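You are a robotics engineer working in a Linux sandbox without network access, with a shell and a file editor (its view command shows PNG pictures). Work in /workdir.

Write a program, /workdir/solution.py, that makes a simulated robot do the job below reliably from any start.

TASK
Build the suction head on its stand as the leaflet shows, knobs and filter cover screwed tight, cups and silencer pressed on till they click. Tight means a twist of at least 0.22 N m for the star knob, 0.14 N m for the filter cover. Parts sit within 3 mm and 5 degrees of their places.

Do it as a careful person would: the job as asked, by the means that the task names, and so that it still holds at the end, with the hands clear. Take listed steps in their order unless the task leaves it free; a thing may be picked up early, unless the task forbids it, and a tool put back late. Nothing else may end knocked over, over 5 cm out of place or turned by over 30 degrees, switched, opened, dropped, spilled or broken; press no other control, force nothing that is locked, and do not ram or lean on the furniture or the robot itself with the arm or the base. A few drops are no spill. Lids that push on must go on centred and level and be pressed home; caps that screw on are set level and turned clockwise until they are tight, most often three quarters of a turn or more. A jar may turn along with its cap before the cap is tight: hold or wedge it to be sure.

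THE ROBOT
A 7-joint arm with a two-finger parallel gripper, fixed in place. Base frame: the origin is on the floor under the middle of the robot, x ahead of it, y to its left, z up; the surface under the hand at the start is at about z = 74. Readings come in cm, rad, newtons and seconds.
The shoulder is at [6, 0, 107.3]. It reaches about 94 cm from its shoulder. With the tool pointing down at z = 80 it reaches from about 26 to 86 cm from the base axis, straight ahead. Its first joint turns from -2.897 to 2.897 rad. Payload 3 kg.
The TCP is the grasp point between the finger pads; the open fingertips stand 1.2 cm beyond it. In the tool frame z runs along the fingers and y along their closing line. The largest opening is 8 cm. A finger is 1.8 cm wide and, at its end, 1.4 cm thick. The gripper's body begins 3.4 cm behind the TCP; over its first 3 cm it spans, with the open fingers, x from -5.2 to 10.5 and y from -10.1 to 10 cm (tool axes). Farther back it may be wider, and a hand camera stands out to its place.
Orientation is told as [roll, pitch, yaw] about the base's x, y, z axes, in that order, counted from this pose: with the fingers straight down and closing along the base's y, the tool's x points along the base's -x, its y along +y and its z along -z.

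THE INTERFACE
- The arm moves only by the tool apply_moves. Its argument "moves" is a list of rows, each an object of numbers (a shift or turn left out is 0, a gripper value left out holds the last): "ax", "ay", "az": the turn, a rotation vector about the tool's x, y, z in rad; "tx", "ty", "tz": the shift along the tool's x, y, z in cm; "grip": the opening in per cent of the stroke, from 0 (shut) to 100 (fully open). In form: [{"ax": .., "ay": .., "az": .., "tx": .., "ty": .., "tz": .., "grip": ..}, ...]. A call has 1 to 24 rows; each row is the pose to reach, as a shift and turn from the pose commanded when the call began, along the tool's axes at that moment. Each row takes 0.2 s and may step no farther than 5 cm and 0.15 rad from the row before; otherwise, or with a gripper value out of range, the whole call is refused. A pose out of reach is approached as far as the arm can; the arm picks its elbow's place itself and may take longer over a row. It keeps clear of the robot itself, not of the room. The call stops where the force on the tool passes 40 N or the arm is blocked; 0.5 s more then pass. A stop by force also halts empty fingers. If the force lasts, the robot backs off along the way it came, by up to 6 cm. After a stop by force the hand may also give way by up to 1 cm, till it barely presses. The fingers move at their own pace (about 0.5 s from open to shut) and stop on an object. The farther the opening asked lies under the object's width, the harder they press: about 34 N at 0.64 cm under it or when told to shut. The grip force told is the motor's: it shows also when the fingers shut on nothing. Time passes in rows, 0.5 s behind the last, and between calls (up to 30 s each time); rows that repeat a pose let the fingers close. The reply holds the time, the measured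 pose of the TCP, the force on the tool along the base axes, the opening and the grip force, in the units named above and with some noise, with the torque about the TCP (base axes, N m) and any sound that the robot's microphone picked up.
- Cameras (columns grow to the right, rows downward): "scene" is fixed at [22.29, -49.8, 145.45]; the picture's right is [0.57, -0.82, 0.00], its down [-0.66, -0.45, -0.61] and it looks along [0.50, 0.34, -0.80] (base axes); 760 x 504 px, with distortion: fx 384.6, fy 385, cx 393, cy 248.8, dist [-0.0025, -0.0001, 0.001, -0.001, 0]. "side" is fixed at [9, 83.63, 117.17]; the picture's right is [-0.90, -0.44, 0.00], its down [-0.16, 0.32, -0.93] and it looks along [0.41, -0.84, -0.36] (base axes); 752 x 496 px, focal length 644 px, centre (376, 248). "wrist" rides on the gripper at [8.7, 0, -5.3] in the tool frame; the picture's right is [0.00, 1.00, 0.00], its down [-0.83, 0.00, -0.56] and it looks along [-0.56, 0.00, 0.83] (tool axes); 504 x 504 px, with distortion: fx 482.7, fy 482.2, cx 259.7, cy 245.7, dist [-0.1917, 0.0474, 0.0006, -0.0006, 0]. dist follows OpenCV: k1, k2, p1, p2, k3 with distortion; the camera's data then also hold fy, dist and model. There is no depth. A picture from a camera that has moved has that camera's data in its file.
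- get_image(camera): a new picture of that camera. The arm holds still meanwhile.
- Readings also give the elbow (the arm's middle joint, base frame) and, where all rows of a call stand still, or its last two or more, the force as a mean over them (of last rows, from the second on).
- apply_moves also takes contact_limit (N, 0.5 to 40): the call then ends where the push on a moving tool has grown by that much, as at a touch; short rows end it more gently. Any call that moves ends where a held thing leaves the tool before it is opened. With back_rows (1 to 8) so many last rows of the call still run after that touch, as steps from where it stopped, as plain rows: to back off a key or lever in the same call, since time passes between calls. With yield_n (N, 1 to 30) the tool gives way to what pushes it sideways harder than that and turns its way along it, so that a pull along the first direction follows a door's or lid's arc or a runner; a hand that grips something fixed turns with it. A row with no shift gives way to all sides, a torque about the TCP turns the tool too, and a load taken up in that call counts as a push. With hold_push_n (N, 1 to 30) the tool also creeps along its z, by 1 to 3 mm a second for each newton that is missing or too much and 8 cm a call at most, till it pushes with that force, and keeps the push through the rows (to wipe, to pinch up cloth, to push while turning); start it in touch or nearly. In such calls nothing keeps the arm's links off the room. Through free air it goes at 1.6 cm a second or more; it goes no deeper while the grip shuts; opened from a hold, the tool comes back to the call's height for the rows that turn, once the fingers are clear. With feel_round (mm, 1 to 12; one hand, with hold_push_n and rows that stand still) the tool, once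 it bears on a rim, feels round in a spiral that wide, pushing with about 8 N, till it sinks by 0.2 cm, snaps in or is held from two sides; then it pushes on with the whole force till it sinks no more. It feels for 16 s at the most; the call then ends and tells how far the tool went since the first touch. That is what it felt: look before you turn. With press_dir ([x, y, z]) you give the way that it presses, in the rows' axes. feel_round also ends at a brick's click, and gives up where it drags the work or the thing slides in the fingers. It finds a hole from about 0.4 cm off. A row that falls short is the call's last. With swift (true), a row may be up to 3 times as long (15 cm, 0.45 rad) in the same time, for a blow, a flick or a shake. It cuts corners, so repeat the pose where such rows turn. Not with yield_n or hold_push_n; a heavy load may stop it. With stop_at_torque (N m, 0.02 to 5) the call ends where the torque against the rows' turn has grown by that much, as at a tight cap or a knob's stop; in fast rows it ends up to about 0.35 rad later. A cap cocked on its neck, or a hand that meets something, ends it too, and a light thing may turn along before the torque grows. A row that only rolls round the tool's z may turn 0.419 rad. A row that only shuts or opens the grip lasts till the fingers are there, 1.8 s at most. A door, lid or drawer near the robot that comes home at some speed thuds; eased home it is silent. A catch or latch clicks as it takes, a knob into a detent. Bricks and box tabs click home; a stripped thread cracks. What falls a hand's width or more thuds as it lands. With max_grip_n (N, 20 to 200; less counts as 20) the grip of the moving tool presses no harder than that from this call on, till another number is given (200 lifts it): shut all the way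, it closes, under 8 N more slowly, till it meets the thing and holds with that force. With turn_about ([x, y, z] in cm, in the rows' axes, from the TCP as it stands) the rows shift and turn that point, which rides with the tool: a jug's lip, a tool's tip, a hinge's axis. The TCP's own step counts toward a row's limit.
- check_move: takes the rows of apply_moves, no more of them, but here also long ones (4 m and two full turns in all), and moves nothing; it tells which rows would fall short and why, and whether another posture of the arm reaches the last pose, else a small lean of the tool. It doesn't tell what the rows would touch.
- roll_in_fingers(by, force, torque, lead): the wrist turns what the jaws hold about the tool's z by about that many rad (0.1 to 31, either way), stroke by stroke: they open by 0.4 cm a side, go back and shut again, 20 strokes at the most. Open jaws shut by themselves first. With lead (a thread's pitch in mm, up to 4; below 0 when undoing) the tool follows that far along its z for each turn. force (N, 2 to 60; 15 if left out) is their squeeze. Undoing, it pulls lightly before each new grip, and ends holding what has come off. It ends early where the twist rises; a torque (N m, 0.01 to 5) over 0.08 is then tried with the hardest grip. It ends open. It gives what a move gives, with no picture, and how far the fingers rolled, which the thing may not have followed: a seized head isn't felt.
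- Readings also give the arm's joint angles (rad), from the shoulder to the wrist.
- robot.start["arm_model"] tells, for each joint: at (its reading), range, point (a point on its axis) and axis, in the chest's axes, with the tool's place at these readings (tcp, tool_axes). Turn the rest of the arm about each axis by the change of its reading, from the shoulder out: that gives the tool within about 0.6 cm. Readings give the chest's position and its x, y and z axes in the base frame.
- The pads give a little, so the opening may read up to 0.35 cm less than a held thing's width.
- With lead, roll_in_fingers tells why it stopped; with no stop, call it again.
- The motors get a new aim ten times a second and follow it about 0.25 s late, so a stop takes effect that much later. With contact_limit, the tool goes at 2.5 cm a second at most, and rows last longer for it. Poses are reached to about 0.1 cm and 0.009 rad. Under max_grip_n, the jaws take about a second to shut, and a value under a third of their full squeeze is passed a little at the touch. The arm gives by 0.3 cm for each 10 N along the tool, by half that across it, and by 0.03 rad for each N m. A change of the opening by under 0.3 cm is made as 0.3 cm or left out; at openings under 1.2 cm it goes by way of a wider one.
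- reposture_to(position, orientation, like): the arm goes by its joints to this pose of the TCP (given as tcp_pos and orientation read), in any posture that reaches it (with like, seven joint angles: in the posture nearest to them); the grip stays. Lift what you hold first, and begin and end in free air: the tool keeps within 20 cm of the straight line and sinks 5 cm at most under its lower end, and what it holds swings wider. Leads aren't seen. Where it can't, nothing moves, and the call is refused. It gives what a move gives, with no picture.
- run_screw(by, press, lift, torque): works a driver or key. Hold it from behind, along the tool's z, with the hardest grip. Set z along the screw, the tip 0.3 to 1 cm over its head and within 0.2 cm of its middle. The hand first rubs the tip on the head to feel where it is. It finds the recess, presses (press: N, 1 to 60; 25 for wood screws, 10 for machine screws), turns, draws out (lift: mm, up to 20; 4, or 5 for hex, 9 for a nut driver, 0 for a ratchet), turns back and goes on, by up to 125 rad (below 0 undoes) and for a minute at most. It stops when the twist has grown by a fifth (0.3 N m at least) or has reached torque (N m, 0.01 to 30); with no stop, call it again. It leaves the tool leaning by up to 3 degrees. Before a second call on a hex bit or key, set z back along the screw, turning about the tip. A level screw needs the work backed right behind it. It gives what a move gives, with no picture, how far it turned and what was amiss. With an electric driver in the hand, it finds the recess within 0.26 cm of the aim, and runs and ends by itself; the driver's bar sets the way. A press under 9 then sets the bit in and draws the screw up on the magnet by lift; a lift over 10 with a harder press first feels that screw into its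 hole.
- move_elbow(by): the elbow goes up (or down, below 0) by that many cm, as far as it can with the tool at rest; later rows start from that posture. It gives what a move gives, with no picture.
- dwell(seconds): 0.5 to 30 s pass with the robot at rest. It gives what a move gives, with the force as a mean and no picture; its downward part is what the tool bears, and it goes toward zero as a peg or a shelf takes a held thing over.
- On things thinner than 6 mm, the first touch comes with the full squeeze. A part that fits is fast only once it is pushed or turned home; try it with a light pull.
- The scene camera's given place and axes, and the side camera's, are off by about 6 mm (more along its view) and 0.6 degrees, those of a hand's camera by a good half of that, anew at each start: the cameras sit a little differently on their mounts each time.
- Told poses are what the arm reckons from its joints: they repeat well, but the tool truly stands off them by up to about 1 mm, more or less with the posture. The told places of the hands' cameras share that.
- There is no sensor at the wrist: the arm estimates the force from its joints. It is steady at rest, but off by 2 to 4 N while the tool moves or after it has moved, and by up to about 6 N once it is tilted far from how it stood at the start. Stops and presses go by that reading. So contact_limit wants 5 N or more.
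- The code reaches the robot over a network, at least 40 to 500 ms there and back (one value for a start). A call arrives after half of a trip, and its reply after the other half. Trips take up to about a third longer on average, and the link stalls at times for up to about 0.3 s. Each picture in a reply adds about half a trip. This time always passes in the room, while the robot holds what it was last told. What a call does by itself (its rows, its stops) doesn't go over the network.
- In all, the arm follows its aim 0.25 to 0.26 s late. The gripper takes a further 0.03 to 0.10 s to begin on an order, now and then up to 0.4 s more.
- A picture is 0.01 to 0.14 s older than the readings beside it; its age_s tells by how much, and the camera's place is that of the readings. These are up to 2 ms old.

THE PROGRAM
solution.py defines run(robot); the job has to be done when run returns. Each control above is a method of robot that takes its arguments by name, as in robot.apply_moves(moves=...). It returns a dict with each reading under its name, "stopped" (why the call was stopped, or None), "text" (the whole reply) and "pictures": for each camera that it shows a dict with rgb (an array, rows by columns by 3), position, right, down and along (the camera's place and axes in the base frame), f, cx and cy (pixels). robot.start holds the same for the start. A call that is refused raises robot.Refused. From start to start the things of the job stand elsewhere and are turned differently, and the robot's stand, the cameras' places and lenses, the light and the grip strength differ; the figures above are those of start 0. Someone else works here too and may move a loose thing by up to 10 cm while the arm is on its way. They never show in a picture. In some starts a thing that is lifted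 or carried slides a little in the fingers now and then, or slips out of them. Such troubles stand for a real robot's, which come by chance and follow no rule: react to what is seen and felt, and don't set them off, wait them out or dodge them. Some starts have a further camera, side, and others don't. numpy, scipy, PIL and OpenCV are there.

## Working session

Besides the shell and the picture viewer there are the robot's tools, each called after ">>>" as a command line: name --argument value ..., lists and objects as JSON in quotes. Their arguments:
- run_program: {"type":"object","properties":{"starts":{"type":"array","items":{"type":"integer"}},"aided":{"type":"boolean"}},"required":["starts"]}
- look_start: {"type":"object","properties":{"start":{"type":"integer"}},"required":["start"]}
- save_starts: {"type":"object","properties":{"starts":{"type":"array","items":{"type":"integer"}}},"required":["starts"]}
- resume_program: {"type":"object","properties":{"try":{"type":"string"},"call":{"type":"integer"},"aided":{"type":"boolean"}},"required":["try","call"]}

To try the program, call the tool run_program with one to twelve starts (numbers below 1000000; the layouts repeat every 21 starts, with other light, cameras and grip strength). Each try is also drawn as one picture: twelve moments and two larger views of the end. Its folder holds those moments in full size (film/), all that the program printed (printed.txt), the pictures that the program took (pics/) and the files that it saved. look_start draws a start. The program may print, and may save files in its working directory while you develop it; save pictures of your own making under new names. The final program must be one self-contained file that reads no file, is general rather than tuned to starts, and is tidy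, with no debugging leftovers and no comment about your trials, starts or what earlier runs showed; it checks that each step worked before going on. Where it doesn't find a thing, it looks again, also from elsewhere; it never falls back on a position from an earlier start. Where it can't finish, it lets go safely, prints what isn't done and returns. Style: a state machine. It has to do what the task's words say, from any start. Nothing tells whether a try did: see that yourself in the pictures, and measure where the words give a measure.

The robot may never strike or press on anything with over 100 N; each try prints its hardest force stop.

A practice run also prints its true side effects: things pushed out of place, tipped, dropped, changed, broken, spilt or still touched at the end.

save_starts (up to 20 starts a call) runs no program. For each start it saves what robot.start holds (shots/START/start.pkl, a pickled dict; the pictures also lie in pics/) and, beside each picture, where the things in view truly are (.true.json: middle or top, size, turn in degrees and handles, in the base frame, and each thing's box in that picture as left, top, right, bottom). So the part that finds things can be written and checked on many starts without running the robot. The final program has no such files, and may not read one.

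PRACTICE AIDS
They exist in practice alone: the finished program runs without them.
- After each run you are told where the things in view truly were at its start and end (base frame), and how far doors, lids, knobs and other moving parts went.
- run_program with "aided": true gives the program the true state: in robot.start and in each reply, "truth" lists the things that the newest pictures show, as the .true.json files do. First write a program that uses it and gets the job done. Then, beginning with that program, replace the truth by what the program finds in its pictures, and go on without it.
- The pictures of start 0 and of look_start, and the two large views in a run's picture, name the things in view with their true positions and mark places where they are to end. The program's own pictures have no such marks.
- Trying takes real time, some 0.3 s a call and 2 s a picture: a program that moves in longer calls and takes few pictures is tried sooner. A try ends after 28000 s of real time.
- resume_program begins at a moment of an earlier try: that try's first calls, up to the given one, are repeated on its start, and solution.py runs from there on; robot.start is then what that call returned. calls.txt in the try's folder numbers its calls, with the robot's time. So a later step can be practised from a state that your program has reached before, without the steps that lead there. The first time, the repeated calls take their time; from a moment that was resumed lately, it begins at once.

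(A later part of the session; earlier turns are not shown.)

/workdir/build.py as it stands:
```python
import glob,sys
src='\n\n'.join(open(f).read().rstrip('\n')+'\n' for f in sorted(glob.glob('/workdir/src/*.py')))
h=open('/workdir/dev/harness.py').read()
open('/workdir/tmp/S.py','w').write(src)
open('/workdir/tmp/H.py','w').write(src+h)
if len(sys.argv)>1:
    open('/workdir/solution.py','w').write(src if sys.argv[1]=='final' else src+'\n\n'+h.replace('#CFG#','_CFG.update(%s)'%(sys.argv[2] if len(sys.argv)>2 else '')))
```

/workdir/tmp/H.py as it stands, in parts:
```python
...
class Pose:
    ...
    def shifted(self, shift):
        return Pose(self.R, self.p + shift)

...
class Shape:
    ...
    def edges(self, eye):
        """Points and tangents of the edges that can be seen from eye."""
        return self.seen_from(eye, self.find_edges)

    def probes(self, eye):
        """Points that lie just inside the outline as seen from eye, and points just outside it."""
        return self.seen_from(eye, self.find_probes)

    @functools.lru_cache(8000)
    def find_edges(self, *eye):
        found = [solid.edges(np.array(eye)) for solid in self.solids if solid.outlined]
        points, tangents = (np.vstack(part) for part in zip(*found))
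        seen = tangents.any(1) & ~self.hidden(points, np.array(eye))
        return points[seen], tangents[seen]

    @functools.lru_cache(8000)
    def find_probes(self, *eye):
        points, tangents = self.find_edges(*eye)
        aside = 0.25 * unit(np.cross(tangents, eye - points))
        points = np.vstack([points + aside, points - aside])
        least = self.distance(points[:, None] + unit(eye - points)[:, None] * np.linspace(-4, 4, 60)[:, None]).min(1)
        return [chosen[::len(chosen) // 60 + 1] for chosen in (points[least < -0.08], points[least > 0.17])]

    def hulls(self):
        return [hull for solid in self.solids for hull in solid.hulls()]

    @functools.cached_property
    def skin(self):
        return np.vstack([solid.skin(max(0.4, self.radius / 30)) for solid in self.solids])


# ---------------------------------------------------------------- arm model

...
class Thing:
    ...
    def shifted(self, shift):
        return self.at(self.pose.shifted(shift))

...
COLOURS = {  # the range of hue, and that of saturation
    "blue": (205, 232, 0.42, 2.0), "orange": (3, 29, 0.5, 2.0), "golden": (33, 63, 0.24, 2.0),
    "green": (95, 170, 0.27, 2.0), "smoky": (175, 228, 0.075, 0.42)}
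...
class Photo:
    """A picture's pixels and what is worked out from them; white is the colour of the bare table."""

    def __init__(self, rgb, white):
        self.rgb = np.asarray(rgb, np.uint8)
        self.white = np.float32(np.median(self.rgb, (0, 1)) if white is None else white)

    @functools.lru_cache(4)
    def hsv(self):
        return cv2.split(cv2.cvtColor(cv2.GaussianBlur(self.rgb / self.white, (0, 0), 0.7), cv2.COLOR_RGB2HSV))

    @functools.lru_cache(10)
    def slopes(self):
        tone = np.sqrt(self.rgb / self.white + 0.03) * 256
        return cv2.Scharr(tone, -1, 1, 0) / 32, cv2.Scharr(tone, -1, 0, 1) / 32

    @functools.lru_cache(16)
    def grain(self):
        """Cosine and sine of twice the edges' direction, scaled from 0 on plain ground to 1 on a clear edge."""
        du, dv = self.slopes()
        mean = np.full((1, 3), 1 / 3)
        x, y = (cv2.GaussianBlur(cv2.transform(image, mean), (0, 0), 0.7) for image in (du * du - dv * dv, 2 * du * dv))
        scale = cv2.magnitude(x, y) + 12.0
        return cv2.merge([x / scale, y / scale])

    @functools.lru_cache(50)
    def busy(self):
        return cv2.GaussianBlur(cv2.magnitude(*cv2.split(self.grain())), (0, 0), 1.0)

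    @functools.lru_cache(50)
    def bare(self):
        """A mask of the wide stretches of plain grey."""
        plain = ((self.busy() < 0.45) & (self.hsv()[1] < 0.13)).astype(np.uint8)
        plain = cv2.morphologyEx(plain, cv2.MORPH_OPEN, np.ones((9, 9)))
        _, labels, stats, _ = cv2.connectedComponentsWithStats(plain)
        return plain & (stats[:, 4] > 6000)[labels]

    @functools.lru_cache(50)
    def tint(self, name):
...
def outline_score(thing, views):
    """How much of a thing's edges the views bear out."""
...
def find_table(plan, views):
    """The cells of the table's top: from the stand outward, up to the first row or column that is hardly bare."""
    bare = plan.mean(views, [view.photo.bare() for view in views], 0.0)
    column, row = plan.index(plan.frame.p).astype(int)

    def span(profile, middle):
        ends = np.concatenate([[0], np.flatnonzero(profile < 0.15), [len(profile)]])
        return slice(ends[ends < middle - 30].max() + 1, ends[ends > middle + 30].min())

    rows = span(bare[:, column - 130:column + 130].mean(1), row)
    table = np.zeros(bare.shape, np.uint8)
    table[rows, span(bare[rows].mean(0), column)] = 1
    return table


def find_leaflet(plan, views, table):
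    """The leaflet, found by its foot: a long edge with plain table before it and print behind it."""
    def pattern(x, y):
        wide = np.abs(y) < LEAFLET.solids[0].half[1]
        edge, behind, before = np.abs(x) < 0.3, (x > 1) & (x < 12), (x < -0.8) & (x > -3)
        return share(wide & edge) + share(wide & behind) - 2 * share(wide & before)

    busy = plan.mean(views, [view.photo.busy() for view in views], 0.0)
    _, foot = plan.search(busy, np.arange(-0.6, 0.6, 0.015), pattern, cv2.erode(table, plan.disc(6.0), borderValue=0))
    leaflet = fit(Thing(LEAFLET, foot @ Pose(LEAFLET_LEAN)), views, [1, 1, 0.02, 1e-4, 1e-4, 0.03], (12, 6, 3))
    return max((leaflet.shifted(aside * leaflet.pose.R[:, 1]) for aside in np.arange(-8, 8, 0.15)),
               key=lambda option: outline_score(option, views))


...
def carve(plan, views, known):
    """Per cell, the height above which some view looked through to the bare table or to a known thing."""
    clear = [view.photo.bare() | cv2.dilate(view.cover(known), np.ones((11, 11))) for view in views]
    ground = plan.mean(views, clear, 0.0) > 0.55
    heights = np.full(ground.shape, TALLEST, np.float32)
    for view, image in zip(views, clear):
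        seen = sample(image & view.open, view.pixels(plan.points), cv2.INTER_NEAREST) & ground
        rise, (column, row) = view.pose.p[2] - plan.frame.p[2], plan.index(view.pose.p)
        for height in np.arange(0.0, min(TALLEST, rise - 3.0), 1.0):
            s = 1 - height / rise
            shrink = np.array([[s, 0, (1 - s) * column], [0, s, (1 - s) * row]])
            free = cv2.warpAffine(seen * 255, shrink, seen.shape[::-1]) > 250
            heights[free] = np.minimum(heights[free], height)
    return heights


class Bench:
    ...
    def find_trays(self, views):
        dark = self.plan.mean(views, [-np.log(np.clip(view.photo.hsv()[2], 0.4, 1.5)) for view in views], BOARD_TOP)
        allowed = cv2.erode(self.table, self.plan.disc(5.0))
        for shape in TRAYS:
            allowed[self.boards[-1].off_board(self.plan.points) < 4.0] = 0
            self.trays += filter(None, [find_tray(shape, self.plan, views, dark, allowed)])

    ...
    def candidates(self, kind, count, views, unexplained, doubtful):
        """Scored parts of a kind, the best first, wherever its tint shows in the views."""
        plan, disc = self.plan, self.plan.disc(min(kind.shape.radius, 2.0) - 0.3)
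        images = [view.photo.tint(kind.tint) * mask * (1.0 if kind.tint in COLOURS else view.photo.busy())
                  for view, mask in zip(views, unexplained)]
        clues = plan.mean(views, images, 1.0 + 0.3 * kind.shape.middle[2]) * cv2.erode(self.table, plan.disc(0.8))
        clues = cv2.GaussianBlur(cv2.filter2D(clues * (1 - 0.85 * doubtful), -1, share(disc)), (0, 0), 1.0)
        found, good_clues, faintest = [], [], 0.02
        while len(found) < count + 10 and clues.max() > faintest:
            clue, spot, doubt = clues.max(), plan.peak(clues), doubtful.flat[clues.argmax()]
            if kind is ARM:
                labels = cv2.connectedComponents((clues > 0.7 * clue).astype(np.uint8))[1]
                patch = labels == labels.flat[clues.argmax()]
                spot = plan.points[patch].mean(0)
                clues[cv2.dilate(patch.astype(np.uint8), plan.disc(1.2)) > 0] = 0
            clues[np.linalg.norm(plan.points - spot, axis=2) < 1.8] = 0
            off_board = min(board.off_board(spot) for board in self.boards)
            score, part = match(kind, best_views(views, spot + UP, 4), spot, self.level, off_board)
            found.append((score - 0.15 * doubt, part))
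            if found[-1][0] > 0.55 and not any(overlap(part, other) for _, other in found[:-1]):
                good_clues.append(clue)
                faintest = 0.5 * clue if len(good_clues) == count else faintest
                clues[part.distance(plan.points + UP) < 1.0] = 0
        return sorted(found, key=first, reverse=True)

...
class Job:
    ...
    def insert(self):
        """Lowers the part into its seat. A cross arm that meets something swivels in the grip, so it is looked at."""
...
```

```bash
cd /workdir; cat src/g_job.py
```

```text
# ---------------------------------------------------------------- the job

CRUISE = TALLEST + 3.0          # height of the TCP over the table while the room is not known
THREAD_PITCH = 0.125
STROKE = 4.4                    # rad that the wrist turns a threaded part at a time
MOST_SETBACKS = 8               # for one seat
MOST_MOVES = 30


def carried_along(tool, before, after):
    """The tool pose that keeps to a part when that goes from one pose to another, with no needless twist."""
    R = turn_onto(before.pose.axis, after.pose.axis)
    if before.kind is ARM:
        twist = wrap(bearing(after.pose.inv.R @ R @ before.pose.R[:, 0]), np.pi)
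        R = turn(-twist * after.pose.axis) @ R
    return tool.turned_about(before.middle, R).shifted(after.middle - before.middle)


class Job:
    """The state machine. Each state does one step, checks it, and returns the next state."""

    def __init__(self, robot):
        self.robot = robot
        self.arm = Arm(robot)
        self.planner = Planner(self.arm)
        self.seats = seats_in_order()
        self.mount, self.white = Pose(), None
        self.stand = self.bench = self.strategy = None
        self.views = []
        self.move = self.held = self.way_out = self.tool = None
        self.setbacks, self.moves = collections.Counter(), collections.Counter()
        self.surveys = self.tries = self.misses = 0
        self.rescued = False

    def run(self):
        state = self.find_stand
        while state:
            try:
                state = state()
            except Exception as trouble:
                print(f"Setback in {state.__name__}: {trouble}")
                if state == self.give_up:
                    break
                self.setbacks[self.seat] += 1
                state = self.recover if self.setbacks[self.seat] < MOST_SETBACKS else self.give_up
        undone = [seat.kind.name for seat in self.seats if not seat.done]
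        print("Not done: " + ", ".join(undone) if undone else "The suction head is built.")

    # ------------------------------------------------------------ means that the states share

    @property
    def seat(self):
        return next((seat for seat in self.seats if not seat.done), None)

    @property
    def loaded(self):
        """Whether the part that was taken is still between the fingers in any way."""
        return bool(self.held) and self.arm.width > 0.2

    @property
    def holding(self):
        """Whether it is held as it should be."""
        return self.loaded and self.held.kind.fills(self.arm.width)

    def room(self):
        return self.bench.room() if self.bench else Room(TABLE_HEIGHT)

    def picture(self):
        picture = self.robot.get_image(camera="wrist")["pictures"]["wrist"]
        return View(picture, self.mount, self.white, Thing(fingers(round(self.arm.width, 1)), self.arm.pose))

    def travel(self, goal, opening=None):
        """Goes to goal through free air, and sets the fingers on the way."""
        way = self.planner.route(self.room(), goal, max(self.arm.width, opening or 0.0), self.held)
        if way is None:
            raise Setback("there is no clear way")
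        self.way_out = None
        arrived = self.arm.follow(way, opening)
        if self.held and not self.holding:
            raise Setback(f"the {self.held.kind.name} has slipped out")
        if not arrived:
            raise Setback(f"the arm fell short ({self.arm.stopped})")

    def look(self, target, distance, swing=0.0, lean=0.3, lowest=CRUISE):
        """Adds a view of target; swing turns the camera off the direction from the robot's shoulder."""
        room, yaw = self.room(), bearing(target - self.planner.kinematics.shoulder) + swing
        goal = self.planner.viewpoint(room, target, distance, yaw, lean, room.level + lowest)
        if goal and self.planner.route(room, goal, FULL_OPENING):
            self.travel(goal, FULL_OPENING)
            self.views.append(self.picture())

    def rise(self):
        self.arm.shift(UP * max(0.0, TABLE_HEIGHT + CRUISE - self.arm.pose.p[2]))

    def withdraw(self):
        if self.way_out:
            self.arm.line(Pose(self.arm.aim.R, self.way_out.p), 1.5)
        self.way_out = None

    def let_go(self):
        self.arm.grip(loose_opening(self.held.kind))
        self.held = None

    def blockers(self, *left_out):
        return [thing for thing in [self.stand, *self.bench.fitted, *self.bench.loose] if thing not in left_out]

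    def seen_at(self, seat, height, views):
        """How much the views look like a seat's part at that height, however it is turned."""
        part, shifts = self.bench.seated(seat, height), flat(lattice(0.15, 0.05))
        views, blockers = best_views(views, part.middle, 4), self.blockers(seat.part, self.bench.carrier(seat))
        yaws = np.arange(0.0, seat.kind.period, 0.12) if seat.kind is KNOB else [0.0]
        return max(slid(part.at(part.pose @ Pose(turn_z(yaw))), views, shifts, blockers)[0] for yaw in yaws)

    def sighted(self, seat, views):
        """The same for the part at any stage of being fastened."""
        return max(self.seen_at(seat, height, views) for height in {seat.rest, seat.home})

    def accept(self, seat, views):
        """Notes that a seat's part has come to rest in it."""
        part = self.bench.seated(seat, seat.rest)
        seat.part = relocated(part, best_views(views, part.middle, 4), 0.3)[1] if seat.kind is ARM else part
        seat.done = not seat.fastened

    def over_seat(self, seat, height, opening):
        """The clearest tool pose that points straight down at that height over a seat."""
        top, room = self.bench.seated(seat, height).pose.p, self.room()
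        tools = [Pose(tool_axes(bearing(self.stand.pose.R[:, 0]) + yaw), top) for yaw in np.arange(12) * np.pi / 6]
        options = [(self.planner.awkwardness(tool), [(tool.back(0.5), opening, None)], tool) for tool in tools]
        for slack in (0.0, 0.25):
            for tool in self.planner.workable(room, options, slack):
                return tool
        raise Setback(f"the hand can't get at the {seat.kind.name}")

    # ------------------------------------------------------------ states: finding things

    def find_stand(self):
        self.rise()
        cameras = [name for name in self.robot.start["pictures"] if name != "wrist"]
        guesses = [stand_guess(View(self.robot.get_image(camera=name)["pictures"][name])) for name in cameras]
        spots = [pose.p for score, pose in sorted(guesses, key=first, reverse=True) if score > 0.3]
        spots += [reach * heading(angle) + TABLE_HEIGHT * UP
                  for reach in (58, 42, 72) for angle in (0.7, 0.3, -0.1, 1.1, -0.5, -0.9)]
        for spot in spots:
            self.views = []
            self.look(spot + 5.0 * UP, 36.0)
            for score, pose in map(stand_guess, self.views):
                if score > 0.36:
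                    self.stand = Thing(STAND, pose)
                    return self.survey
        raise Setback("the stand is nowhere to be seen")

    def survey(self):
        """Looks the table over from above, a little differently each time."""
        self.views, shift = [], 4.0 * np.sin(2.4 * self.surveys)
        for row, x in enumerate((-13.0, 3.0, 19.0)):
            for y in np.linspace(-48.0, 48.0, 6)[::(-1) ** row]:
                self.look(self.stand.pose([x + 0.5 * shift, y + shift, 0.0]), 40.0, swing=0.12 * shift)
        self.surveys += 1
        if len(self.views) < 6:
            raise Setback("the table can't be looked over")
        if self.bench is None:
            self.adjust(0.4)
            self.bench = Bench(self.stand, self.views, self.seats)
        return self.circle_stand

    def adjust(self, height_spread):
        near = [view for view in self.views if view.shows(self.stand.pose([[0.0, 0.0, BEAM_TOP]]))[0]]
        if len(near) < 2:
            raise Setback("too few views show the stand")
        self.stand, self.mount = calibrate(self.stand, near, height_spread)
        self.white = table_colour(self.stand, near)
        for view in self.views:
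            view.pose, view.photo = view.told @ self.mount, Photo(view.photo.rgb, self.white)

    def circle_stand(self):
        facing = bearing(self.stand.pose.R[:, 0]) - bearing(self.stand.pose.p - self.planner.kinematics.shoulder)
        looks = ((0, 5, -1.2, 0.45), (-3, 3, 0.0, -0.2), (0, 5, 1.2, 0.15), (0, 5, 2.2, 0.6), (3, 3, np.pi, -0.1))
        for x, z, swing, lean in looks:
            self.look(self.stand.pose([x, 0.0, z]), 28.0, facing + swing, lean, lowest=16.0)
        return self.study if self.strategy else self.touch_stand

    def touch_stand(self):
        """Feels how high the beam is, which pins down the camera's place on the hand as well."""
        self.adjust(0.4)
        tools = [Pose(self.stand.pose.R @ tool_axes(yaw), self.stand.pose([0.0, 5.6, BEAM_TOP + FINGERTIP]))
                 for yaw in (np.pi / 2, -np.pi / 2)]
        tool = min(tools, key=self.planner.awkwardness)
        self.travel(tool.back(5.0), 0.0)
        self.way_out = self.arm.aim
        if self.arm.creep(tool, UP, (2.5, 1.0, -1.0), 6.0, slow=0.06):
            raise Setback("the beam is not where it seemed to be")
        self.stand = self.stand.shifted(UP * (self.arm.pose.p[2] - tool.p[2]))
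        self.withdraw()
        self.adjust(0.01)
        self.bench = Bench(self.stand, self.views, self.seats)
        self.strategy = Strategy(self.planner, self.bench)
        return self.study

    def study(self):
        """Finds the parts in the views, with a closer look at those that are in doubt."""
        seat = self.seat
        sighted = self.sighted(seat, self.views) if seat and self.moves[seat] else 0.0
        if seat and sighted < 0.2:
            seat.part, seat.turned = None, 0.0
        self.bench.study(self.views)
        doubts = self.bench.doubts[:8]
        for spot, swing in itertools.product(sorted(doubts, key=bearing), (-0.8, 0.8)):
            self.look(spot, 22.0, swing, lean=0.1, lowest=10.0)
        if doubts:
            self.bench.study(self.views)
        if sighted > LEAST_LIKENESS and not seat.part and self.bench.lacks(seat.kind):
            self.accept(seat, self.views)
        self.views, self.rescued = [], False
        return self.choose

    # ------------------------------------------------------------ states: moving a part

    def choose(self):
        seat = self.seat
        if seat is None:
            return self.inspect
        self.moves[seat] += 1
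        if self.moves[seat] > MOST_MOVES:
            return self.give_up
        self.planner.whim = 0.6 * self.setbacks[seat] + 0.3 * max(0, self.moves[seat] - 4)
        if seat.part:
            return self.screw if seat.twist else self.press
        self.move = None if self.rescued else self.strategy.rescue()
        self.rescued = self.move is None
        self.move = self.move or self.strategy.toward(seat)
        if self.move is None:
            raise Setback(f"no {seat.kind.name} is in sight and within reach")
        return self.approach

    def approach(self):
        """Comes close to the part and looks whether it is still there."""
        grip = self.move.grip
        self.travel(grip.standoff, grip.opening)
        view, blockers = self.picture(), self.blockers(self.move.part)
        if view.shows(grip.part.edges(view.pose.p)[0], blockers).mean() > 0.35:
            score, part = relocated(grip.part, [view], 0.7, blockers)
            if score < LEAST_LIKENESS:
                raise Setback(f"the {part.kind.name} is not where it was")
            self.move.grip = replace(grip, part=part, tool=carried_along(grip.tool, grip.part, part))
        return self.reach_in

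    def reach_in(self):
        grip = self.move.grip
        self.way_out = grip.standoff
        self.arm.line(self.way_out)
        self.arm.creep(grip.tool, grip.out, (3.5, 1.5, 0.0), 7.0)
        if gap(self.arm.pose, grip.tool) > 0.5:
            raise Setback(f"the fingers met something on the way to the {grip.part.kind.name}")
        return self.drag if isinstance(grip, Drag) else self.grasp

    def drag(self):
        """Bears lightly on a part and draws it along the table."""
        arm = self.arm
        bearing_down = dict(hold_push_n=5.0, press_dir=list(-UP @ arm.aim.R))
        if arm.follow([arm.aim] * 8, **bearing_down):
            arm.shift(self.move.grip.pull, 0.35, **bearing_down)
        stuck = arm.stopped
        arm.shift(0.5 * UP)
        self.way_out = arm.aim.shifted(STANDOFF * self.move.grip.out)
        if stuck:
            raise Setback(f"the {self.move.part.kind.name} has stuck")
        self.withdraw()
        return self.survey

    def grasp(self):
        grip = self.move.grip
        self.arm.grip(0.0)
        self.held = centred(grip.part.placed(self.arm.pose.inv))
        if not self.holding:
            self.held = None
            self.arm.grip(grip.opening)
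            raise Setback(f"the fingers did not get the {grip.part.kind.name} right")
        self.bench.loose.remove(self.move.part)
        self.arm.shift(0.15 * UP)
        self.withdraw()
        if not self.holding:
            raise Setback(f"the {self.held.kind.name} has slipped out")
        return self.carry if self.move.seat else self.park

    def look_at_load(self, view):
        """Finds out how the part sits in the fingers by now."""
        score, self.held = in_hand(self.held, self.arm.pose, view)
        if score < 0.1:
            raise Setback(f"the {self.held.kind.name} sits badly in the fingers")

    def park(self):
        """Sets the held part down on the table."""
        move = self.move
        spot = move.grip.held.placed(move.down).middle * [1, 1, 0] + self.bench.level * UP
        tool = setting_down(self.held, move.down.R, spot)
        self.travel(tool.shifted(HOVER * UP))
        self.arm.creep(tool, UP, (1.2, -0.4), 5.0)
        if not self.holding:
            raise Setback(f"the {self.held.kind.name} has slipped out")
        part = settled(self.held.placed(self.arm.pose), move.tilt, self.bench.level)
        self.let_go()
        self.way_out = self.arm.aim.back(STANDOFF)
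        self.withdraw()
        view = self.picture()
        score, part = relocated(part, [view], 2.5)
        if score < LEAST_LIKENESS:
            raise Setback(f"the {part.kind.name} did not stay as it was set down")
        self.bench.loose.append(part if move.tilt % 180 else right_way_round(part, [view]))
        return self.choose

    def carry(self):
        seat = self.move.seat
        rise = seat.entry - seat.rest + HOVER
        tool = self.planner.fitting(self.room(), self.held, self.bench.seated(seat, seat.rest).pose, rise)
        if tool is None:
            raise Setback(f"the {seat.kind.name} can't be fitted as it is held")
        self.travel(tool.shifted(rise * UP))
        self.tries = self.misses = 0
        return self.align

    def align(self):
        """Brings the held part right over its seat by a picture of both; after a miss it aims a little aside."""
        seat, view = self.move.seat, self.picture()
        self.look_at_load(view)
        load = self.held.placed(self.arm.pose)
        carrier = self.bench.carrier(seat)
        loose = carrier.shape is ARM.shape
        carrier = fit(carrier, [view], [0.1, 0.1, 0.005, 1e-4, 1e-4, 0.04 if loose else 1e-4],
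                      (10, 5, 3, 2) if loose else (5, 3, 2), self.blockers(carrier) + [load])
        if seat.carrier:
            seat.carrier.part = carrier
        aside = 0.05 * self.misses * heading(2.4 * self.misses)
        target = Part(seat.kind, carrier.pose @ Pose(p=aside + [seat.x, seat.y, seat.rest]))
        self.tool = carried_along(self.arm.pose, load, target)
        self.way_out = self.tool.shifted((seat.entry - seat.rest + HOVER) * UP)
        self.tries += 1
        if self.tries > 8 or abs(lean_on(self.held)) > MOST_FITTING_LEAN + 0.15:
            raise Setback(f"the {seat.kind.name} does not go on as it is held")
        far = gap(self.arm.pose, self.way_out) > 1.0
        self.arm.line(self.way_out, 1.5)
        return self.align if far else self.insert

    def insert(self):
        """Lowers the part into its seat. A cross arm that meets something swivels in the grip, so it is looked at."""
        seat, arm = self.move.seat, self.arm
        depth, target = seat.entry - seat.rest, self.tool(self.held.pose.p)

        def height():
            return (arm.pose(self.held.pose.p) - target)[2]

        arm.heard, allowed = "", 0.45 if seat.kind is ARM else min(0.5 * depth, 0.3)
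        arm.creep(self.tool, UP, (depth + 1.5, depth + 0.8, depth + 0.25, -0.2), 6.0, self.held.pose.p)
        if self.holding and seat.kind is ARM:
            self.look_at_load(self.picture())
        elif self.holding and height() > allowed:
            arm.follow([arm.aim] * 3, hold_push_n=8.0, feel_round=4.0, press_dir=list(-UP @ arm.aim.R))
            if height() > allowed:
                arm.shift(-height() * UP, 0.15, contact_limit=8.0)
        if not self.holding:
            raise Setback(f"the {seat.kind.name} has slipped out")
        if height() > allowed:
            self.misses += 1
            self.withdraw()
            return self.align
        return self.release

    def release(self):
        """Lets go of the part and looks whether it sits in its place."""
        seat = self.move.seat
        self.let_go()
        self.withdraw()
        views = [self.picture()]
        if self.seen_at(seat, seat.rest, views) < 0.3:
            raise Setback(f"the {seat.kind.name} is not in its place")
        self.accept(seat, views)
        if seat.clicks and "snap" in self.arm.heard:
            self.finish(seat)
        return self.choose

    # ------------------------------------------------------------ states: fastening

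    def finish(self, seat):
        seat.part, seat.done = self.bench.seated(seat, seat.home), True

    def screw(self):
        """Turns a part clockwise until two strokes have found it tight; a second go begins by loosening it."""
        seat, arm = self.seat, self.arm
        opening = loose_opening(seat.kind)
        top = self.bench.seated(seat, seat.rest).pose([0.0, 0.0, seat.kind.hold + 0.2])
        start = Pose(tool_axes(bearing(top - self.planner.kinematics.shoulder) + 3.05), top)
        self.travel(start.back(4.5), opening)
        self.way_out, idle, tight = arm.aim, [], 0
        for loosen in [seat.turned > 0] + [False] * 24:
            tool = start.back(-min(seat.turned * THREAD_PITCH / (2 * np.pi), seat.rest - seat.home))
            idle.append(arm.moment[2])
            arm.aim = arm.pose
            if not arm.line(tool, 0.5, contact_limit=8.0):
                raise Setback(f"the fingers met something at the {seat.kind.name}")
            idle.append(arm.moment[2])
            if loosen:
                arm.roll(tool, 0.0, STROKE)
                arm.grip(0.0)
                arm.roll(tool, STROKE, 0.0)
            arm.grip(0.0)
            if not seat.kind.fills(arm.width):
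                arm.grip(opening)
                raise Setback(f"the {seat.kind.name} is not in its place")
            free = arm.roll(tool, 0.0, STROKE, 0.2, hold_push_n=4.0, stop_at_torque=seat.twist + 0.1)
            tight = 0 if free else tight + self.tighten(np.mean(idle) + seat.twist)
            arm.grip(opening)
            idle.append(arm.moment[2])
            stroke = (bearing(tool.R[:, 1]) - bearing(arm.pose.R[:, 1]) + 0.5) % (2 * np.pi) - 0.5
            seat.turned += stroke - STROKE * loosen
            if tight == 2:
                return self.check_screw
            arm.roll(tool, stroke, 0.0)
        raise Setback(f"the {seat.kind.name} does not get tight")

    def tighten(self, reading):
        """Turns on in small steps; tells whether the torque has grown well past that reading."""
        twists, most = [], -np.inf
        while len(twists) < 16 and most < reading + 0.22:
            self.arm.follow([self.arm.aim @ Pose(turn_z(0.035))] * 2)
            twists.append(self.arm.moment[2])
            most = max(most, np.mean(twists[-4:])) if len(twists) >= 4 else most
        return most > reading + 0.12

    def check_screw(self):
        """Makes sure that the part has gone down its thread, rather than jammed on it."""
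        seat = self.seat
        self.withdraw()
        if seat.turned / (2 * np.pi) < 0.7 * (seat.rest - seat.home) / THREAD_PITCH:
            views = [self.picture()]
            if self.seen_at(seat, seat.home, views) < self.seen_at(seat, seat.rest, views):
                raise Setback(f"the {seat.kind.name} has jammed")
        self.finish(seat)
        return self.choose

    def press(self):
        """Presses a part on with the shut fingertips until it clicks, or is felt to be home already."""
        seat = self.seat
        tool = self.over_seat(seat, seat.rest + seat.kind.shape.corners[:, 2].max() + FINGERTIP, 0.0)
        self.travel(tool.back(2.5), 0.0)
        self.way_out, self.arm.heard = self.arm.aim, ""
        for force in (24.0, 33.0):
            if "snap" not in self.arm.heard:
                self.arm.line(tool.back(0.8), 0.5)
                self.arm.creep(tool, UP, (0.4, -2.0), force)
        depth = (tool.p - self.arm.pose.p)[2]
        self.withdraw()
        if "snap" not in self.arm.heard and not 0.08 < depth < 0.6:
            raise Setback(f"the {seat.kind.name} did not click")
        self.finish(seat)
        return self.choose

    # ------------------------------------------------------------ states: ending and starting over

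    def inspect(self):
        """Looks whether the parts that hold all the others are still in their places."""
        self.views = []
        for swing in (-1.0, 0.0, 1.0):
            self.look(self.stand.pose([0.0, 0.0, 11.0]), 32.0, swing, lean=0.0, lowest=24.0)
        for seat in self.seats:
            if seat.fastened and self.views and self.seen_at(seat, seat.home, self.views) < 0.2:
                seat.done = False
                raise Setback(f"the {seat.kind.name} is no longer in its place")
        return None

    def recover(self):
        """Backs away, puts back what it holds, and has a fresh look."""
        self.withdraw()
        if self.held:
            self.arm.grip(0.0)
        self.unwind()
        if self.loaded:
            self.put_back()
        self.held = None
        return self.survey if self.stand else self.find_stand

    def unwind(self):
        """Rises and takes an easy posture, if the arm has come into another one."""
        if np.abs(self.planner.postures([self.arm.pose])[0] - self.arm.joints).max() > 1.2:
            self.rise()
            yaw = bearing(self.arm.pose.p)
            home = Pose(tool_axes(yaw), 50.0 * heading(yaw) + (TABLE_HEIGHT + CRUISE + 10.0) * UP)
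            self.arm.reposture(home, self.planner.postures([home])[0][0])

    def put_back(self):
        """Sets the held part down where it was taken."""
        grip = self.move.grip
        self.travel(grip.standoff)
        self.way_out = self.arm.aim
        self.arm.creep(grip.tool, grip.out, (3.5, 1.5, 0.0), 5.0)
        self.let_go()
        self.withdraw()

    def give_up(self):
        """Leaves the hand empty and clear of everything."""
        self.withdraw()
        if self.loaded:
            try:
                self.put_back()
            except Setback:
                self.way_out = self.arm.aim
                self.arm.shift((self.bench.level - self.arm.aim.p[2]) * UP, 0.5, contact_limit=5.0)
                self.let_go()
                self.withdraw()
        return None


def run(robot):
    Job(robot).run()
```

```bash
cd /workdir; cp -r src tmp/src_ctx9; cp tmp/H.py tmp/H_old.py; cat > tmp/e1.py <<'E'
import sys; sys.path.insert(0,'tmp'); from ed import *
sub('a_base','''    @functools.lru_cache(8000)
    def find_edges''','''    @functools.lru_cache(5000)
    def find_edges''')
sub('a_base','''        return points[seen], tangents[seen]
''','''        return np.float32(points[seen]), np.float32(tangents[seen])
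''')
sub('a_base','''    @functools.lru_cache(8000)
    def find_probes''','''    @functools.lru_cache(5000)
    def find_probes''')
sub('a_base','''        return [chosen[::len(chosen) // 60 + 1] for chosen in (points[least < -0.08], points[least > 0.17])]
''','''        return [np.float32(chosen[::len(chosen) // 60 + 1]) for chosen in (points[least < -0.08], points[least > 0.17])]
''')
sub('d_vision','''    @functools.lru_cache(4)
    def hsv''','''    @functools.lru_cache(1)
    def hsv''')
sub('d_vision','''    @functools.lru_cache(10)
    def slopes''','''    @functools.lru_cache(4)
    def slopes''')
sub('d_vision','''    @functools.lru_cache(16)
    def grain''','''    @functools.lru_cache(6)
    def grain''')
sub('d_vision','''    @functools.lru_cache(50)
    def busy(self):
        return cv2.GaussianBlur(cv2.magnitude(*cv2.split(self.grain())), (0, 0), 1.0)

    @functools.lru_cache(50)
    def bare(self):''','''    @functools.cached_property
    def busy(self):
        return np.float16(cv2.GaussianBlur(cv2.magnitude(*cv2.split(self.grain())), (0, 0), 1.0))

    @functools.cached_property
    def bare(self):''')
sub('d_vision','(self.busy() < 0.45)','(self.busy < 0.45)')
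sub('d_vision','''    @functools.lru_cache(50)
    def tint''','''    @functools.lru_cache(8)
    def tint''')
sub('d_vision2','[view.photo.bare() for view in views]','[view.photo.bare for view in views]')
sub('d_vision2','[view.photo.busy() for view in views]','[view.photo.busy for view in views]')
sub('d_vision2','view.photo.bare() | cv2','view.photo.bare | cv2')
sub('d_vision2','''        images = [view.photo.tint(kind.tint) * mask * (1.0 if kind.tint in COLOURS else view.photo.busy())
                  for view, mask in zip(views, unexplained)]''','''        images = (view.photo.tint(kind.tint) * mask * (1.0 if kind.tint in COLOURS else view.photo.busy)
                  for view, mask in zip(views, unexplained))''')
sub('d_vision2','''[-np.log(np.clip(view.photo.hsv()[2], 0.4, 1.5)) for view in views]''','''(-np.log(np.clip(view.photo.hsv()[2], 0.4, 1.5)) for view in views)''')
sub('d_vision2','''    return max((leaflet.shifted(aside * leaflet.pose.R[:, 1]) for aside in np.arange(-8, 8, 0.15)),
               key=lambda option: outline_score(option, views))''','''    options = [leaflet.shifted(aside * leaflet.pose.R[:, 1]) for aside in np.arange(-8, 8, 0.15)]
    return options[np.sum([[outline_score(option, [view]) for option in options] for view in views], 0).argmax()]''')
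E
python3 tmp/e1.py; grep -n "busy\|bare\b" src/*.py | grep photo; python3 build.py; python3 tmp/mem2.py runs/027_start49/study_0068.pk
```

```text
src/d_vision2.py:195:    bare = plan.mean(views, [view.photo.bare for view in views], 0.0)
src/d_vision2.py:215:    busy = plan.mean(views, [view.photo.busy for view in views], 0.0)
src/d_vision2.py:239:    clear = [view.photo.bare | cv2.dilate(view.cover(known), np.ones((11, 11))) for view in views]
src/d_vision2.py:340:        images = (view.photo.tint(kind.tint) * mask * (1.0 if kind.tint in COLOURS else view.photo.busy)
H              anon 60 traced 7 peak 13 cpu 0.6
loaded 27      anon 116 traced 36 peak 67 cpu 0.6
guess          anon 147 traced 47 peak 68 cpu 0.9
calibrate      anon 179 traced 76 peak 98 cpu 1.9
bench          anon 182 traced 102 peak 114 cpu 5.3
find_trays     anon 191 traced 116 peak 129 cpu 6.5
candidates     anon 214 traced 143 peak 156 cpu 16.0
candidates     anon 214 traced 144 peak 157 cpu 19.3
clutter_heights anon 214 traced 137 peak 162 cpu 20.1
candidates     anon 217 traced 144 peak 157 cpu 21.2
candidates     anon 217 traced 145 peak 158 cpu 23.4
candidates     anon 221 traced 145 peak 158 cpu 24.0
candidates     anon 221 traced 146 peak 159 cpu 25.8
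candidates     anon 228 traced 154 peak 166 cpu 38.8
candidates     anon 236 traced 155 peak 167 cpu 40.9
candidates     anon 237 traced 157 peak 170 cpu 45.2
clutter_heights anon 243 traced 151 peak 176 cpu 46.7
study          anon 243 traced 137 peak 152 cpu 46.7
 29.6 1618 H.py 2366 return _U(open(f, 'rb')).load()
 24.4 20 H.py 630 return cv2.Scharr(tone, -1, 1, 0) / 32, cv2.Scharr(tone, -1, 0, 1) / 32
 23.2 23275 H.py 280 return np.float32(points[seen]), np.float32(tangents[seen])
 13.7 54 H.py 643 return np.float16(cv2.GaussianBlur(cv2.magnitude(*cv2.split(self.grain())), (0, 0), 1.0))
 12.2 30 H.py 639 return cv2.merge([x / scale, y / scale])
  8.1 35 _methods.py 115 return um.clip(a, min, max, out=out, **kwargs)
  6.9 82 H.py 651 return plain & (stats[:, 4] > 6000)[labels]
  6.0 107 H.py 125 self.field = (outside - cv2.distanceTransform(solid, cv2.DIST_L2, 5)) * self.CELL
  4.3 19212 H.py 288 return [np.float32(chosen[::len(chosen) // 60 + 1]) for chosen in (points[least < -0.08], points[least > 0.17]
  3.0 7 H.py 625 return cv2.split(cv2.cvtColor(cv2.GaussianBlur(self.rgb / self.white, (0, 0), 0.7), cv2.COLOR_RGB2HSV))
  1.7 9 H.py 80 return np.asarray(points, float) @ self.R.T + self.p
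  1.7 33978 H.py 265 return [points @ R.T for points in method(*(np.round(eye / step) * step + self.middle))]
  0.4 3334 <frozen importlib._bootstrap> 488 
  0.3 124 shape_base.py 292 return _nx.concatenate(arrs, 0, dtype=dtype, casting=casting)
  0.3 2 H.py 1151 self.clutter = self.plan.points[2 * row, 2 * column] + np.outer(1.0 + 0.8 * layer, UP)
  0.1 2138 H.py 284 points, tangents = self.find_edges(*eye)
```

```bash
cd /workdir; python3 build.py final; python3 -m pyflakes solution.py 2>/dev/null; awk 'length>120' solution.py | wc -l; grep -n "open(\|truth\|pickle\|_CFG" solution.py; wc -l solution.py; rm -rf runs/02[0-3]_*/study_*
```

```text
0
2344 solution.py
```

>>> run_program --starts '[100,101,102,103,104,105]' --aided false

```text
start 100: the program ran to its end; ended at 1862 s after 794 calls; force stops 1, the hardest at 40 N; side effects: none; picture: runs/028_start100/film.png
truly, at the start (base frame, cm): cross arm middle [60.3, 20.7, 77.1], turned -36.0 degrees; plunger spring middle [45.1, 33.9, 76.3], turned 65.0 degrees; brass collar middle [5.1, 53.5, 74.5], turned 91.0 degrees; plunger spring middle [16.4, 54.7, 76.3], turned 120.0 degrees; brass collar middle [38.2, 32.1, 74.5], turned 77.0 degrees; cross arm middle [65.6, 17.8, 77.1], turned -45.0 degrees; plunger spring middle [17.0, 65.0, 75.3], turned 29.0 degrees; brass collar middle [18.5, 41.1, 74.5], turned 28.0 degrees; plunger spring middle [26.0, 73.0, 75.3], turned 105.0 degrees; brass collar middle [21.2, 48.0, 75.5], turned 8.0 degrees; filter element middle [66.1, -4.1, 75.5], turned -177.0 degrees; vacuum ejector middle [76.9, -9.1, 76.1], turned 100.0 degrees; star knob middle [78.1, 8.1, 76.2], turned -87.0 degrees; bellows cup middle [39.8, 36.8, 75.4], turned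 62.0 degrees; bellows cup middle [11.1, 48.7, 75.3], turned -145.0 degrees; star knob middle [91.2, 8.9, 75.2], turned -26.0 degrees
truly, at the end (base frame, cm): cross arm middle [56.2, 30.0, 84.1], turned -45.0 degrees; plunger spring middle [51.6, 25.3, 83.9], turned 109.0 degrees; brass collar middle [47.4, 48.0, 85.7], turned 44.0 degrees; plunger spring middle [60.8, 34.5, 83.9], turned 120.0 degrees; brass collar middle [51.6, 25.3, 85.7], turned 15.0 degrees; cross arm middle [42.8, 43.4, 84.1], turned -45.0 degrees; plunger spring middle [47.4, 48.0, 83.9], turned -31.0 degrees; brass collar middle [60.9, 34.6, 85.7], turned -16.0 degrees; plunger spring middle [38.2, 38.8, 83.9], turned 26.0 degrees; brass collar middle [38.2, 38.9, 85.7], turned -5.0 degrees; filter element middle [47.7, 38.5, 83.3], turned -131.0 degrees; vacuum ejector middle [52.0, 34.3, 83.1], turned 145.0 degrees; star knob middle [56.2, 30.1, 83.4], turned -128.0 degrees; bellows cup middle [47.4, 48.0, 87.6], turned 116.0 degrees; bellows cup middle [38.2, 38.8, 87.6], turned -175.0 degrees; star knob middle [42.8, 43.5, 83.4], turned -15.0 degrees
The suction head is built.

start 101: the program ran to its end; ended at 2278 s after 1083 calls; force stops 1, the hardest at 40 N; side effects: none; picture: runs/028_start101/film.png
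truly, at the start (base frame, cm): cross arm middle [27.8, 25.9, 77.1], turned -6.0 degrees; plunger spring middle [59.6, 38.8, 75.3], turned -154.0 degrees; brass collar middle [42.6, 57.3, 75.5], turned -145.0 degrees; brass collar middle [42.0, 41.8, 74.5], turned -73.0 degrees; cross arm middle [40.3, -20.4, 77.1], turned 85.0 degrees; plunger spring middle [37.8, 39.7, 75.3], turned 178.0 degrees; brass collar middle [48.7, 64.6, 75.5], turned 67.0 degrees; plunger spring middle [43.6, 79.7, 75.3], turned 137.0 degrees; brass collar middle [49.1, 55.6, 75.5], turned 148.0 degrees; filter element middle [31.3, 9.8, 75.5], turned 109.0 degrees; vacuum ejector middle [36.3, 22.5, 76.1], turned 126.0 degrees; star knob middle [60.3, 22.3, 75.2], turned -78.0 degrees; bellows cup middle [29.7, 44.3, 75.3], turned 0.0 degrees; bellows cup middle [58.2, 44.7, 75.3], turned 19.0 degrees; star knob middle [40.5, 13.6, 75.2], turned -147.0 degrees; bellows cup middle [42.1, 69.1, 76.3], turned 53.0 degrees
truly, at the end (base frame, cm): cross arm middle [46.0, 21.5, 84.1], turned -90.0 degrees; plunger spring middle [52.5, 21.5, 83.9], turned -83.0 degrees; brass collar middle [52.5, 21.4, 85.7], turned 169.0 degrees; plunger spring middle [39.5, 21.5, 83.9], turned -6.0 degrees; brass collar middle [52.5, 40.6, 85.7], turned -112.0 degrees; cross arm middle [46.0, 40.5, 84.1], turned 90.0 degrees; plunger spring middle [39.5, 40.4, 83.9], turned -115.0 degrees; brass collar middle [39.6, 40.5, 85.7], turned 36.0 degrees; plunger spring middle [52.6, 40.6, 83.9], turned -59.0 degrees; brass collar middle [39.5, 21.5, 85.7], turned 133.0 degrees; filter element middle [46.0, 33.5, 83.3], turned 155.0 degrees; vacuum ejector middle [46.0, 27.5, 83.1], turned 99.0 degrees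; star knob middle [46.0, 40.5, 83.4], turned -113.0 degrees; bellows cup middle [52.5, 21.4, 87.6], turned 22.0 degrees; bellows cup middle [39.5, 21.5, 87.6], turned 48.0 degrees; star knob middle [46.0, 21.5, 83.4], turned 118.0 degrees
Setback in park: there is no clear way
Setback in park: there is no clear way
Setback in park: there is no clear way
The suction head is built.

start 102: the program ran to its end; ended at 1910 s after 963 calls; force stops 0; side effects: none; picture: runs/028_start102/film.png
truly, at the start (base frame, cm): cross arm middle [76.0, 12.9, 77.1], turned 146.0 degrees; plunger spring middle [24.7, 45.7, 76.3], turned -59.0 degrees; brass collar middle [27.4, 32.6, 74.5], turned -96.0 degrees; plunger spring middle [56.7, 34.6, 74.7], turned 39.0 degrees; brass collar middle [49.0, 15.1, 74.5], turned 48.0 degrees; cross arm middle [79.1, -16.2, 77.1], turned 63.0 degrees; plunger spring middle [59.4, 47.8, 75.3], turned 28.0 degrees; brass collar middle [32.0, 44.5, 75.5], turned 145.0 degrees; plunger spring middle [20.4, 47.3, 75.3], turned -91.0 degrees; brass collar middle [41.3, 68.3, 74.5], turned 4.0 degrees; filter element middle [87.8, 2.9, 76.5], turned -9.0 degrees; vacuum ejector middle [51.8, 9.6, 76.1], turned 136.0 degrees; star knob middle [65.4, 15.2, 75.2], turned 173.0 degrees; bellows cup middle [33.4, 63.2, 75.3], turned -55.0 degrees; bellows cup middle [46.4, 22.6, 75.3], turned -75.0 degrees; star knob middle [91.0, -8.5, 75.2], turned 138.0 degrees
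truly, at the end (base frame, cm): cross arm middle [66.8, 19.4, 84.1], turned 135.0 degrees; plunger spring middle [71.3, 24.0, 83.9], turned -163.0 degrees; brass collar middle [27.4, 32.6, 74.5], turned -96.0 degrees; plunger spring middle [56.7, 34.6, 74.7], turned 39.0 degrees; brass collar middle [49.0, 15.1, 74.5], turned 48.0 degrees; cross arm middle [53.4, 32.9, 84.1], turned -44.0 degrees; plunger spring middle [62.2, 14.8, 83.9], turned -6.0 degrees; brass collar middle [32.0, 44.5, 75.5], turned 145.0 degrees; plunger spring middle [48.8, 28.1, 83.9], turned -178.0 degrees; brass collar middle [41.3, 68.3, 74.5], turned 4.0 degrees; filter element middle [58.3, 27.9, 83.3], turned 20.0 degrees; vacuum ejector middle [62.6, 23.7, 83.1], turned 136.0 degrees; star knob middle [66.8, 19.4, 83.4], turned -135.0 degrees; bellows cup middle [33.4, 63.2, 75.3], turned -55.0 degrees; bellows cup middle [46.4, 22.6, 75.3], turned -75.0 degrees; star knob middle [53.4, 32.9, 83.4], turned -171.0 degrees
Setback in grasp: the fingers did not get the star knob right
Setback in choose: no spring is in sight and within reach
Setback in choose: no spring is in sight and within reach
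Setback in choose: no spring is in sight and within reach
Setback in choose: no spring is in sight and within reach
Setback in choose: no spring is in sight and within reach
Setback in choose: no spring is in sight and within reach
Setback in choose: no spring is in sight and within reach
Setback in choose: no spring is in sight and within reach
Not done: spring, collar, collar, collar, collar, cup, cup, cup, cup

start 103: the program ran to its end; ended at 1463 s after 539 calls; force stops 0; side effects: none; picture: runs/028_start103/film.png
truly, at the start (base frame, cm): cross arm middle [72.1, 4.3, 77.1], turned 140.0 degrees; plunger spring middle [11.3, 81.3, 75.3], turned 55.0 degrees; brass collar middle [31.2, 52.2, 74.5], turned 73.0 degrees; plunger spring middle [27.3, 47.1, 75.3], turned -153.0 degrees; brass collar middle [31.4, 63.1, 75.5], turned 28.0 degrees; cross arm middle [54.4, 3.7, 77.1], turned 34.0 degrees; plunger spring middle [48.2, 42.5, 76.3], turned 48.0 degrees; brass collar middle [37.5, 79.8, 74.5], turned -149.0 degrees; plunger spring middle [32.1, 81.4, 75.3], turned -30.0 degrees; brass collar middle [28.0, 77.9, 74.5], turned 96.0 degrees; filter element middle [30.3, 36.3, 75.5], turned -12.0 degrees; vacuum ejector middle [53.7, 15.9, 76.1], turned -153.0 degrees; star knob middle [49.1, 21.0, 75.2], turned -6.0 degrees; bellows cup middle [16.1, 70.9, 76.3], turned -43.0 degrees; bellows cup middle [9.4, 50.1, 75.3], turned -27.0 degrees; star knob middle [73.8, 18.8, 76.2], turned -39.0 degrees
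truly, at the end (base frame, cm): cross arm middle [72.1, 4.3, 77.1], turned 140.0 degrees; plunger spring middle [11.3, 81.3, 75.3], turned 55.0 degrees; brass collar middle [31.2, 52.2, 74.5], turned 73.0 degrees; plunger spring middle [27.3, 47.1, 75.3], turned -153.0 degrees; brass collar middle [31.4, 63.1, 75.5], turned 28.0 degrees; cross arm middle [54.4, 3.7, 77.1], turned 34.0 degrees; plunger spring middle [48.2, 42.5, 76.3], turned 48.0 degrees; brass collar middle [37.5, 79.8, 74.5], turned -149.0 degrees; plunger spring middle [32.1, 81.4, 75.3], turned -30.0 degrees; brass collar middle [28.0, 77.9, 74.5], turned 96.0 degrees; filter element middle [30.3, 36.3, 75.5], turned -12.0 degrees; vacuum ejector middle [53.7, 15.9, 76.1], turned -153.0 degrees; star knob middle [49.1, 21.0, 75.2], turned -6.0 degrees; bellows cup middle [16.1, 70.9, 76.3], turned -43.0 degrees; bellows cup middle [9.4, 50.1, 75.3], turned -27.0 degrees; star knob middle [73.8, 18.8, 76.2], turned -39.0 degrees
Setback in approach: the collar is not where it was
Setback in approach: the collar is not where it was
Setback in approach: the collar is not where it was
Setback in approach: the collar is not where it was
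Setback in approach: the collar is not where it was
Setback in approach: the collar is not where it was
Setback in approach: the collar is not where it was
Setback in approach: the collar is not where it was
Not done: ejector, filter element, filter cover, silencer, cross arm, cross arm, star knob, star knob, spring, spring, spring, spring, collar, collar, collar, collar, cup, cup, cup, cup

start 104: the program ran to its end; ended at 2870 s after 1343 calls; force stops 0; side effects: none; picture: runs/028_start104/film.png
truly, at the start (base frame, cm): cross arm middle [54.5, -19.2, 77.1], turned 85.0 degrees; plunger spring middle [40.6, -6.9, 75.3], turned 63.0 degrees; brass collar middle [35.6, 25.9, 75.0], turned 83.0 degrees; plunger spring middle [47.9, -7.9, 76.3], turned 71.0 degrees; brass collar middle [65.6, 12.6, 74.5], turned 173.0 degrees; cross arm middle [68.3, -34.4, 77.1], turned 156.0 degrees; plunger spring middle [63.5, 13.1, 74.7], turned -178.0 degrees; brass collar middle [56.2, 16.7, 75.5], turned -92.0 degrees; plunger spring middle [66.3, 27.7, 75.3], turned 171.0 degrees; brass collar middle [65.4, -0.9, 74.5], turned 53.0 degrees; filter element middle [48.9, -31.7, 75.5], turned 145.0 degrees; star knob middle [33.6, -51.6, 75.2], turned -138.0 degrees; bellows cup middle [45.9, 6.9, 75.3], turned -173.0 degrees; bellows cup middle [39.8, 36.8, 75.5], turned 20.0 degrees; star knob middle [45.1, -56.5, 75.2], turned 176.0 degrees; bellows cup middle [66.8, 43.8, 75.3], turned 169.0 degrees
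truly, at the end (base frame, cm): cross arm middle [51.0, 5.5, 84.1], turned 90.0 degrees; plunger spring middle [43.6, -6.8, 74.7], turned 159.0 degrees; brass collar middle [35.6, 25.9, 75.0], turned 83.0 degrees; plunger spring middle [44.6, -13.5, 83.9], turned 126.0 degrees; brass collar middle [65.6, 12.6, 74.5], turned 173.0 degrees; cross arm middle [51.1, -13.5, 84.1], turned 91.0 degrees; plunger spring middle [63.5, 13.1, 74.7], turned -178.0 degrees; brass collar middle [56.2, 16.7, 75.5], turned -92.0 degrees; plunger spring middle [57.6, -13.4, 83.9], turned 128.0 degrees; brass collar middle [65.4, -0.9, 74.5], turned 53.0 degrees; filter element middle [50.9, -1.5, 83.3], turned -125.0 degrees; star knob middle [51.0, -13.5, 83.4], turned -136.0 degrees; bellows cup middle [48.2, 44.0, 75.3], turned -112.0 degrees; bellows cup middle [39.8, 36.8, 75.5], turned 20.0 degrees; star knob middle [51.0, 5.5, 83.4], turned -155.0 degrees; bellows cup middle [66.8, 43.8, 75.3], turned 169.0 degrees
Setback in grasp: the spring has slipped out
Setback in choose: no spring is in sight and within reach
Setback in choose: no spring is in sight and within reach
Setback in approach: the spring is not where it was
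Setback in choose: no spring is in sight and within reach
Setback in choose: no spring is in sight and within reach
Setback in approach: the spring is not where it was
Setback in choose: no spring is in sight and within reach
Setback in choose: no spring is in sight and within reach
Not done: spring, spring, collar, collar, collar, collar, cup, cup, cup, cup

start 105: the program ran to its end; ended at 1456 s after 619 calls; force stops 0; side effects: none; picture: runs/028_start105/film.png
truly, at the start (base frame, cm): cross arm middle [53.2, -24.3, 77.1], turned -172.0 degrees; plunger spring middle [68.1, 3.4, 75.3], turned -61.0 degrees; brass collar middle [62.1, -4.6, 74.5], turned 174.0 degrees; plunger spring middle [63.3, -8.4, 75.3], turned -64.0 degrees; brass collar middle [50.3, 27.1, 75.5], turned -159.0 degrees; cross arm middle [38.5, -19.8, 77.1], turned -26.0 degrees; plunger spring middle [64.0, 0.7, 75.3], turned -39.0 degrees; brass collar middle [31.9, 10.5, 74.5], turned -159.0 degrees; plunger spring middle [33.3, 31.3, 75.3], turned -165.0 degrees; brass collar middle [69.8, -3.6, 74.5], turned 110.0 degrees; filter element middle [45.0, -45.4, 76.5], turned 89.0 degrees; vacuum ejector middle [58.9, -22.8, 76.1], turned -158.0 degrees; star knob middle [63.5, -51.2, 75.2], turned 18.0 degrees; bellows cup middle [56.8, 28.5, 76.3], turned -151.0 degrees; bellows cup middle [69.6, 26.1, 75.3], turned 77.0 degrees; star knob middle [42.7, -54.7, 75.2], turned 109.0 degrees
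truly, at the end (base frame, cm): cross arm middle [53.2, -24.3, 77.1], turned -172.0 degrees; plunger spring middle [68.1, 3.4, 75.3], turned -61.0 degrees; plunger spring middle [63.3, -8.4, 75.3], turned -64.0 degrees; brass collar middle [50.3, 27.1, 75.5], turned -159.0 degrees; cross arm middle [38.5, -19.8, 77.1], turned -26.0 degrees; plunger spring middle [64.0, 0.7, 75.3], turned -39.0 degrees; brass collar middle [31.9, 10.5, 74.5], turned -159.0 degrees; plunger spring middle [33.3, 31.3, 75.3], turned -165.0 degrees; brass collar middle [69.8, -3.6, 74.5], turned 110.0 degrees; filter element middle [51.0, -1.5, 83.3], turned 146.0 degrees; vacuum ejector middle [51.0, -7.5, 83.1], turned -11.0 degrees; star knob middle [63.5, -51.2, 75.2], turned 18.0 degrees; bellows cup middle [56.8, 28.5, 76.3], turned -151.0 degrees; bellows cup middle [69.6, 26.1, 75.3], turned 77.0 degrees; star knob middle [42.7, -54.7, 75.2], turned 109.0 degrees; bellows cup middle [75.8, 34.2, 75.3], turned 151.0 degrees
Setback in carry: the ejector has slipped out
Setback in reach_in: the fingers met something on the way to the filter cover
Setback in reach_in: the fingers met something on the way to the filter cover
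Setback in reach_in: the fingers met something on the way to the filter cover
Setback in reach_in: the fingers met something on the way to the filter cover
Setback in reach_in: the fingers met something on the way to the filter cover
Setback in reach_in: the fingers met something on the way to the filter cover
Setback in reach_in: the fingers met something on the way to the filter cover
Setback in reach_in: the fingers met something on the way to the filter cover
Not done: filter cover, silencer, cross arm, cross arm, star knob, star knob, spring, spring, spring, spring, collar, collar, collar, collar, cup, cup, cup, cup
```

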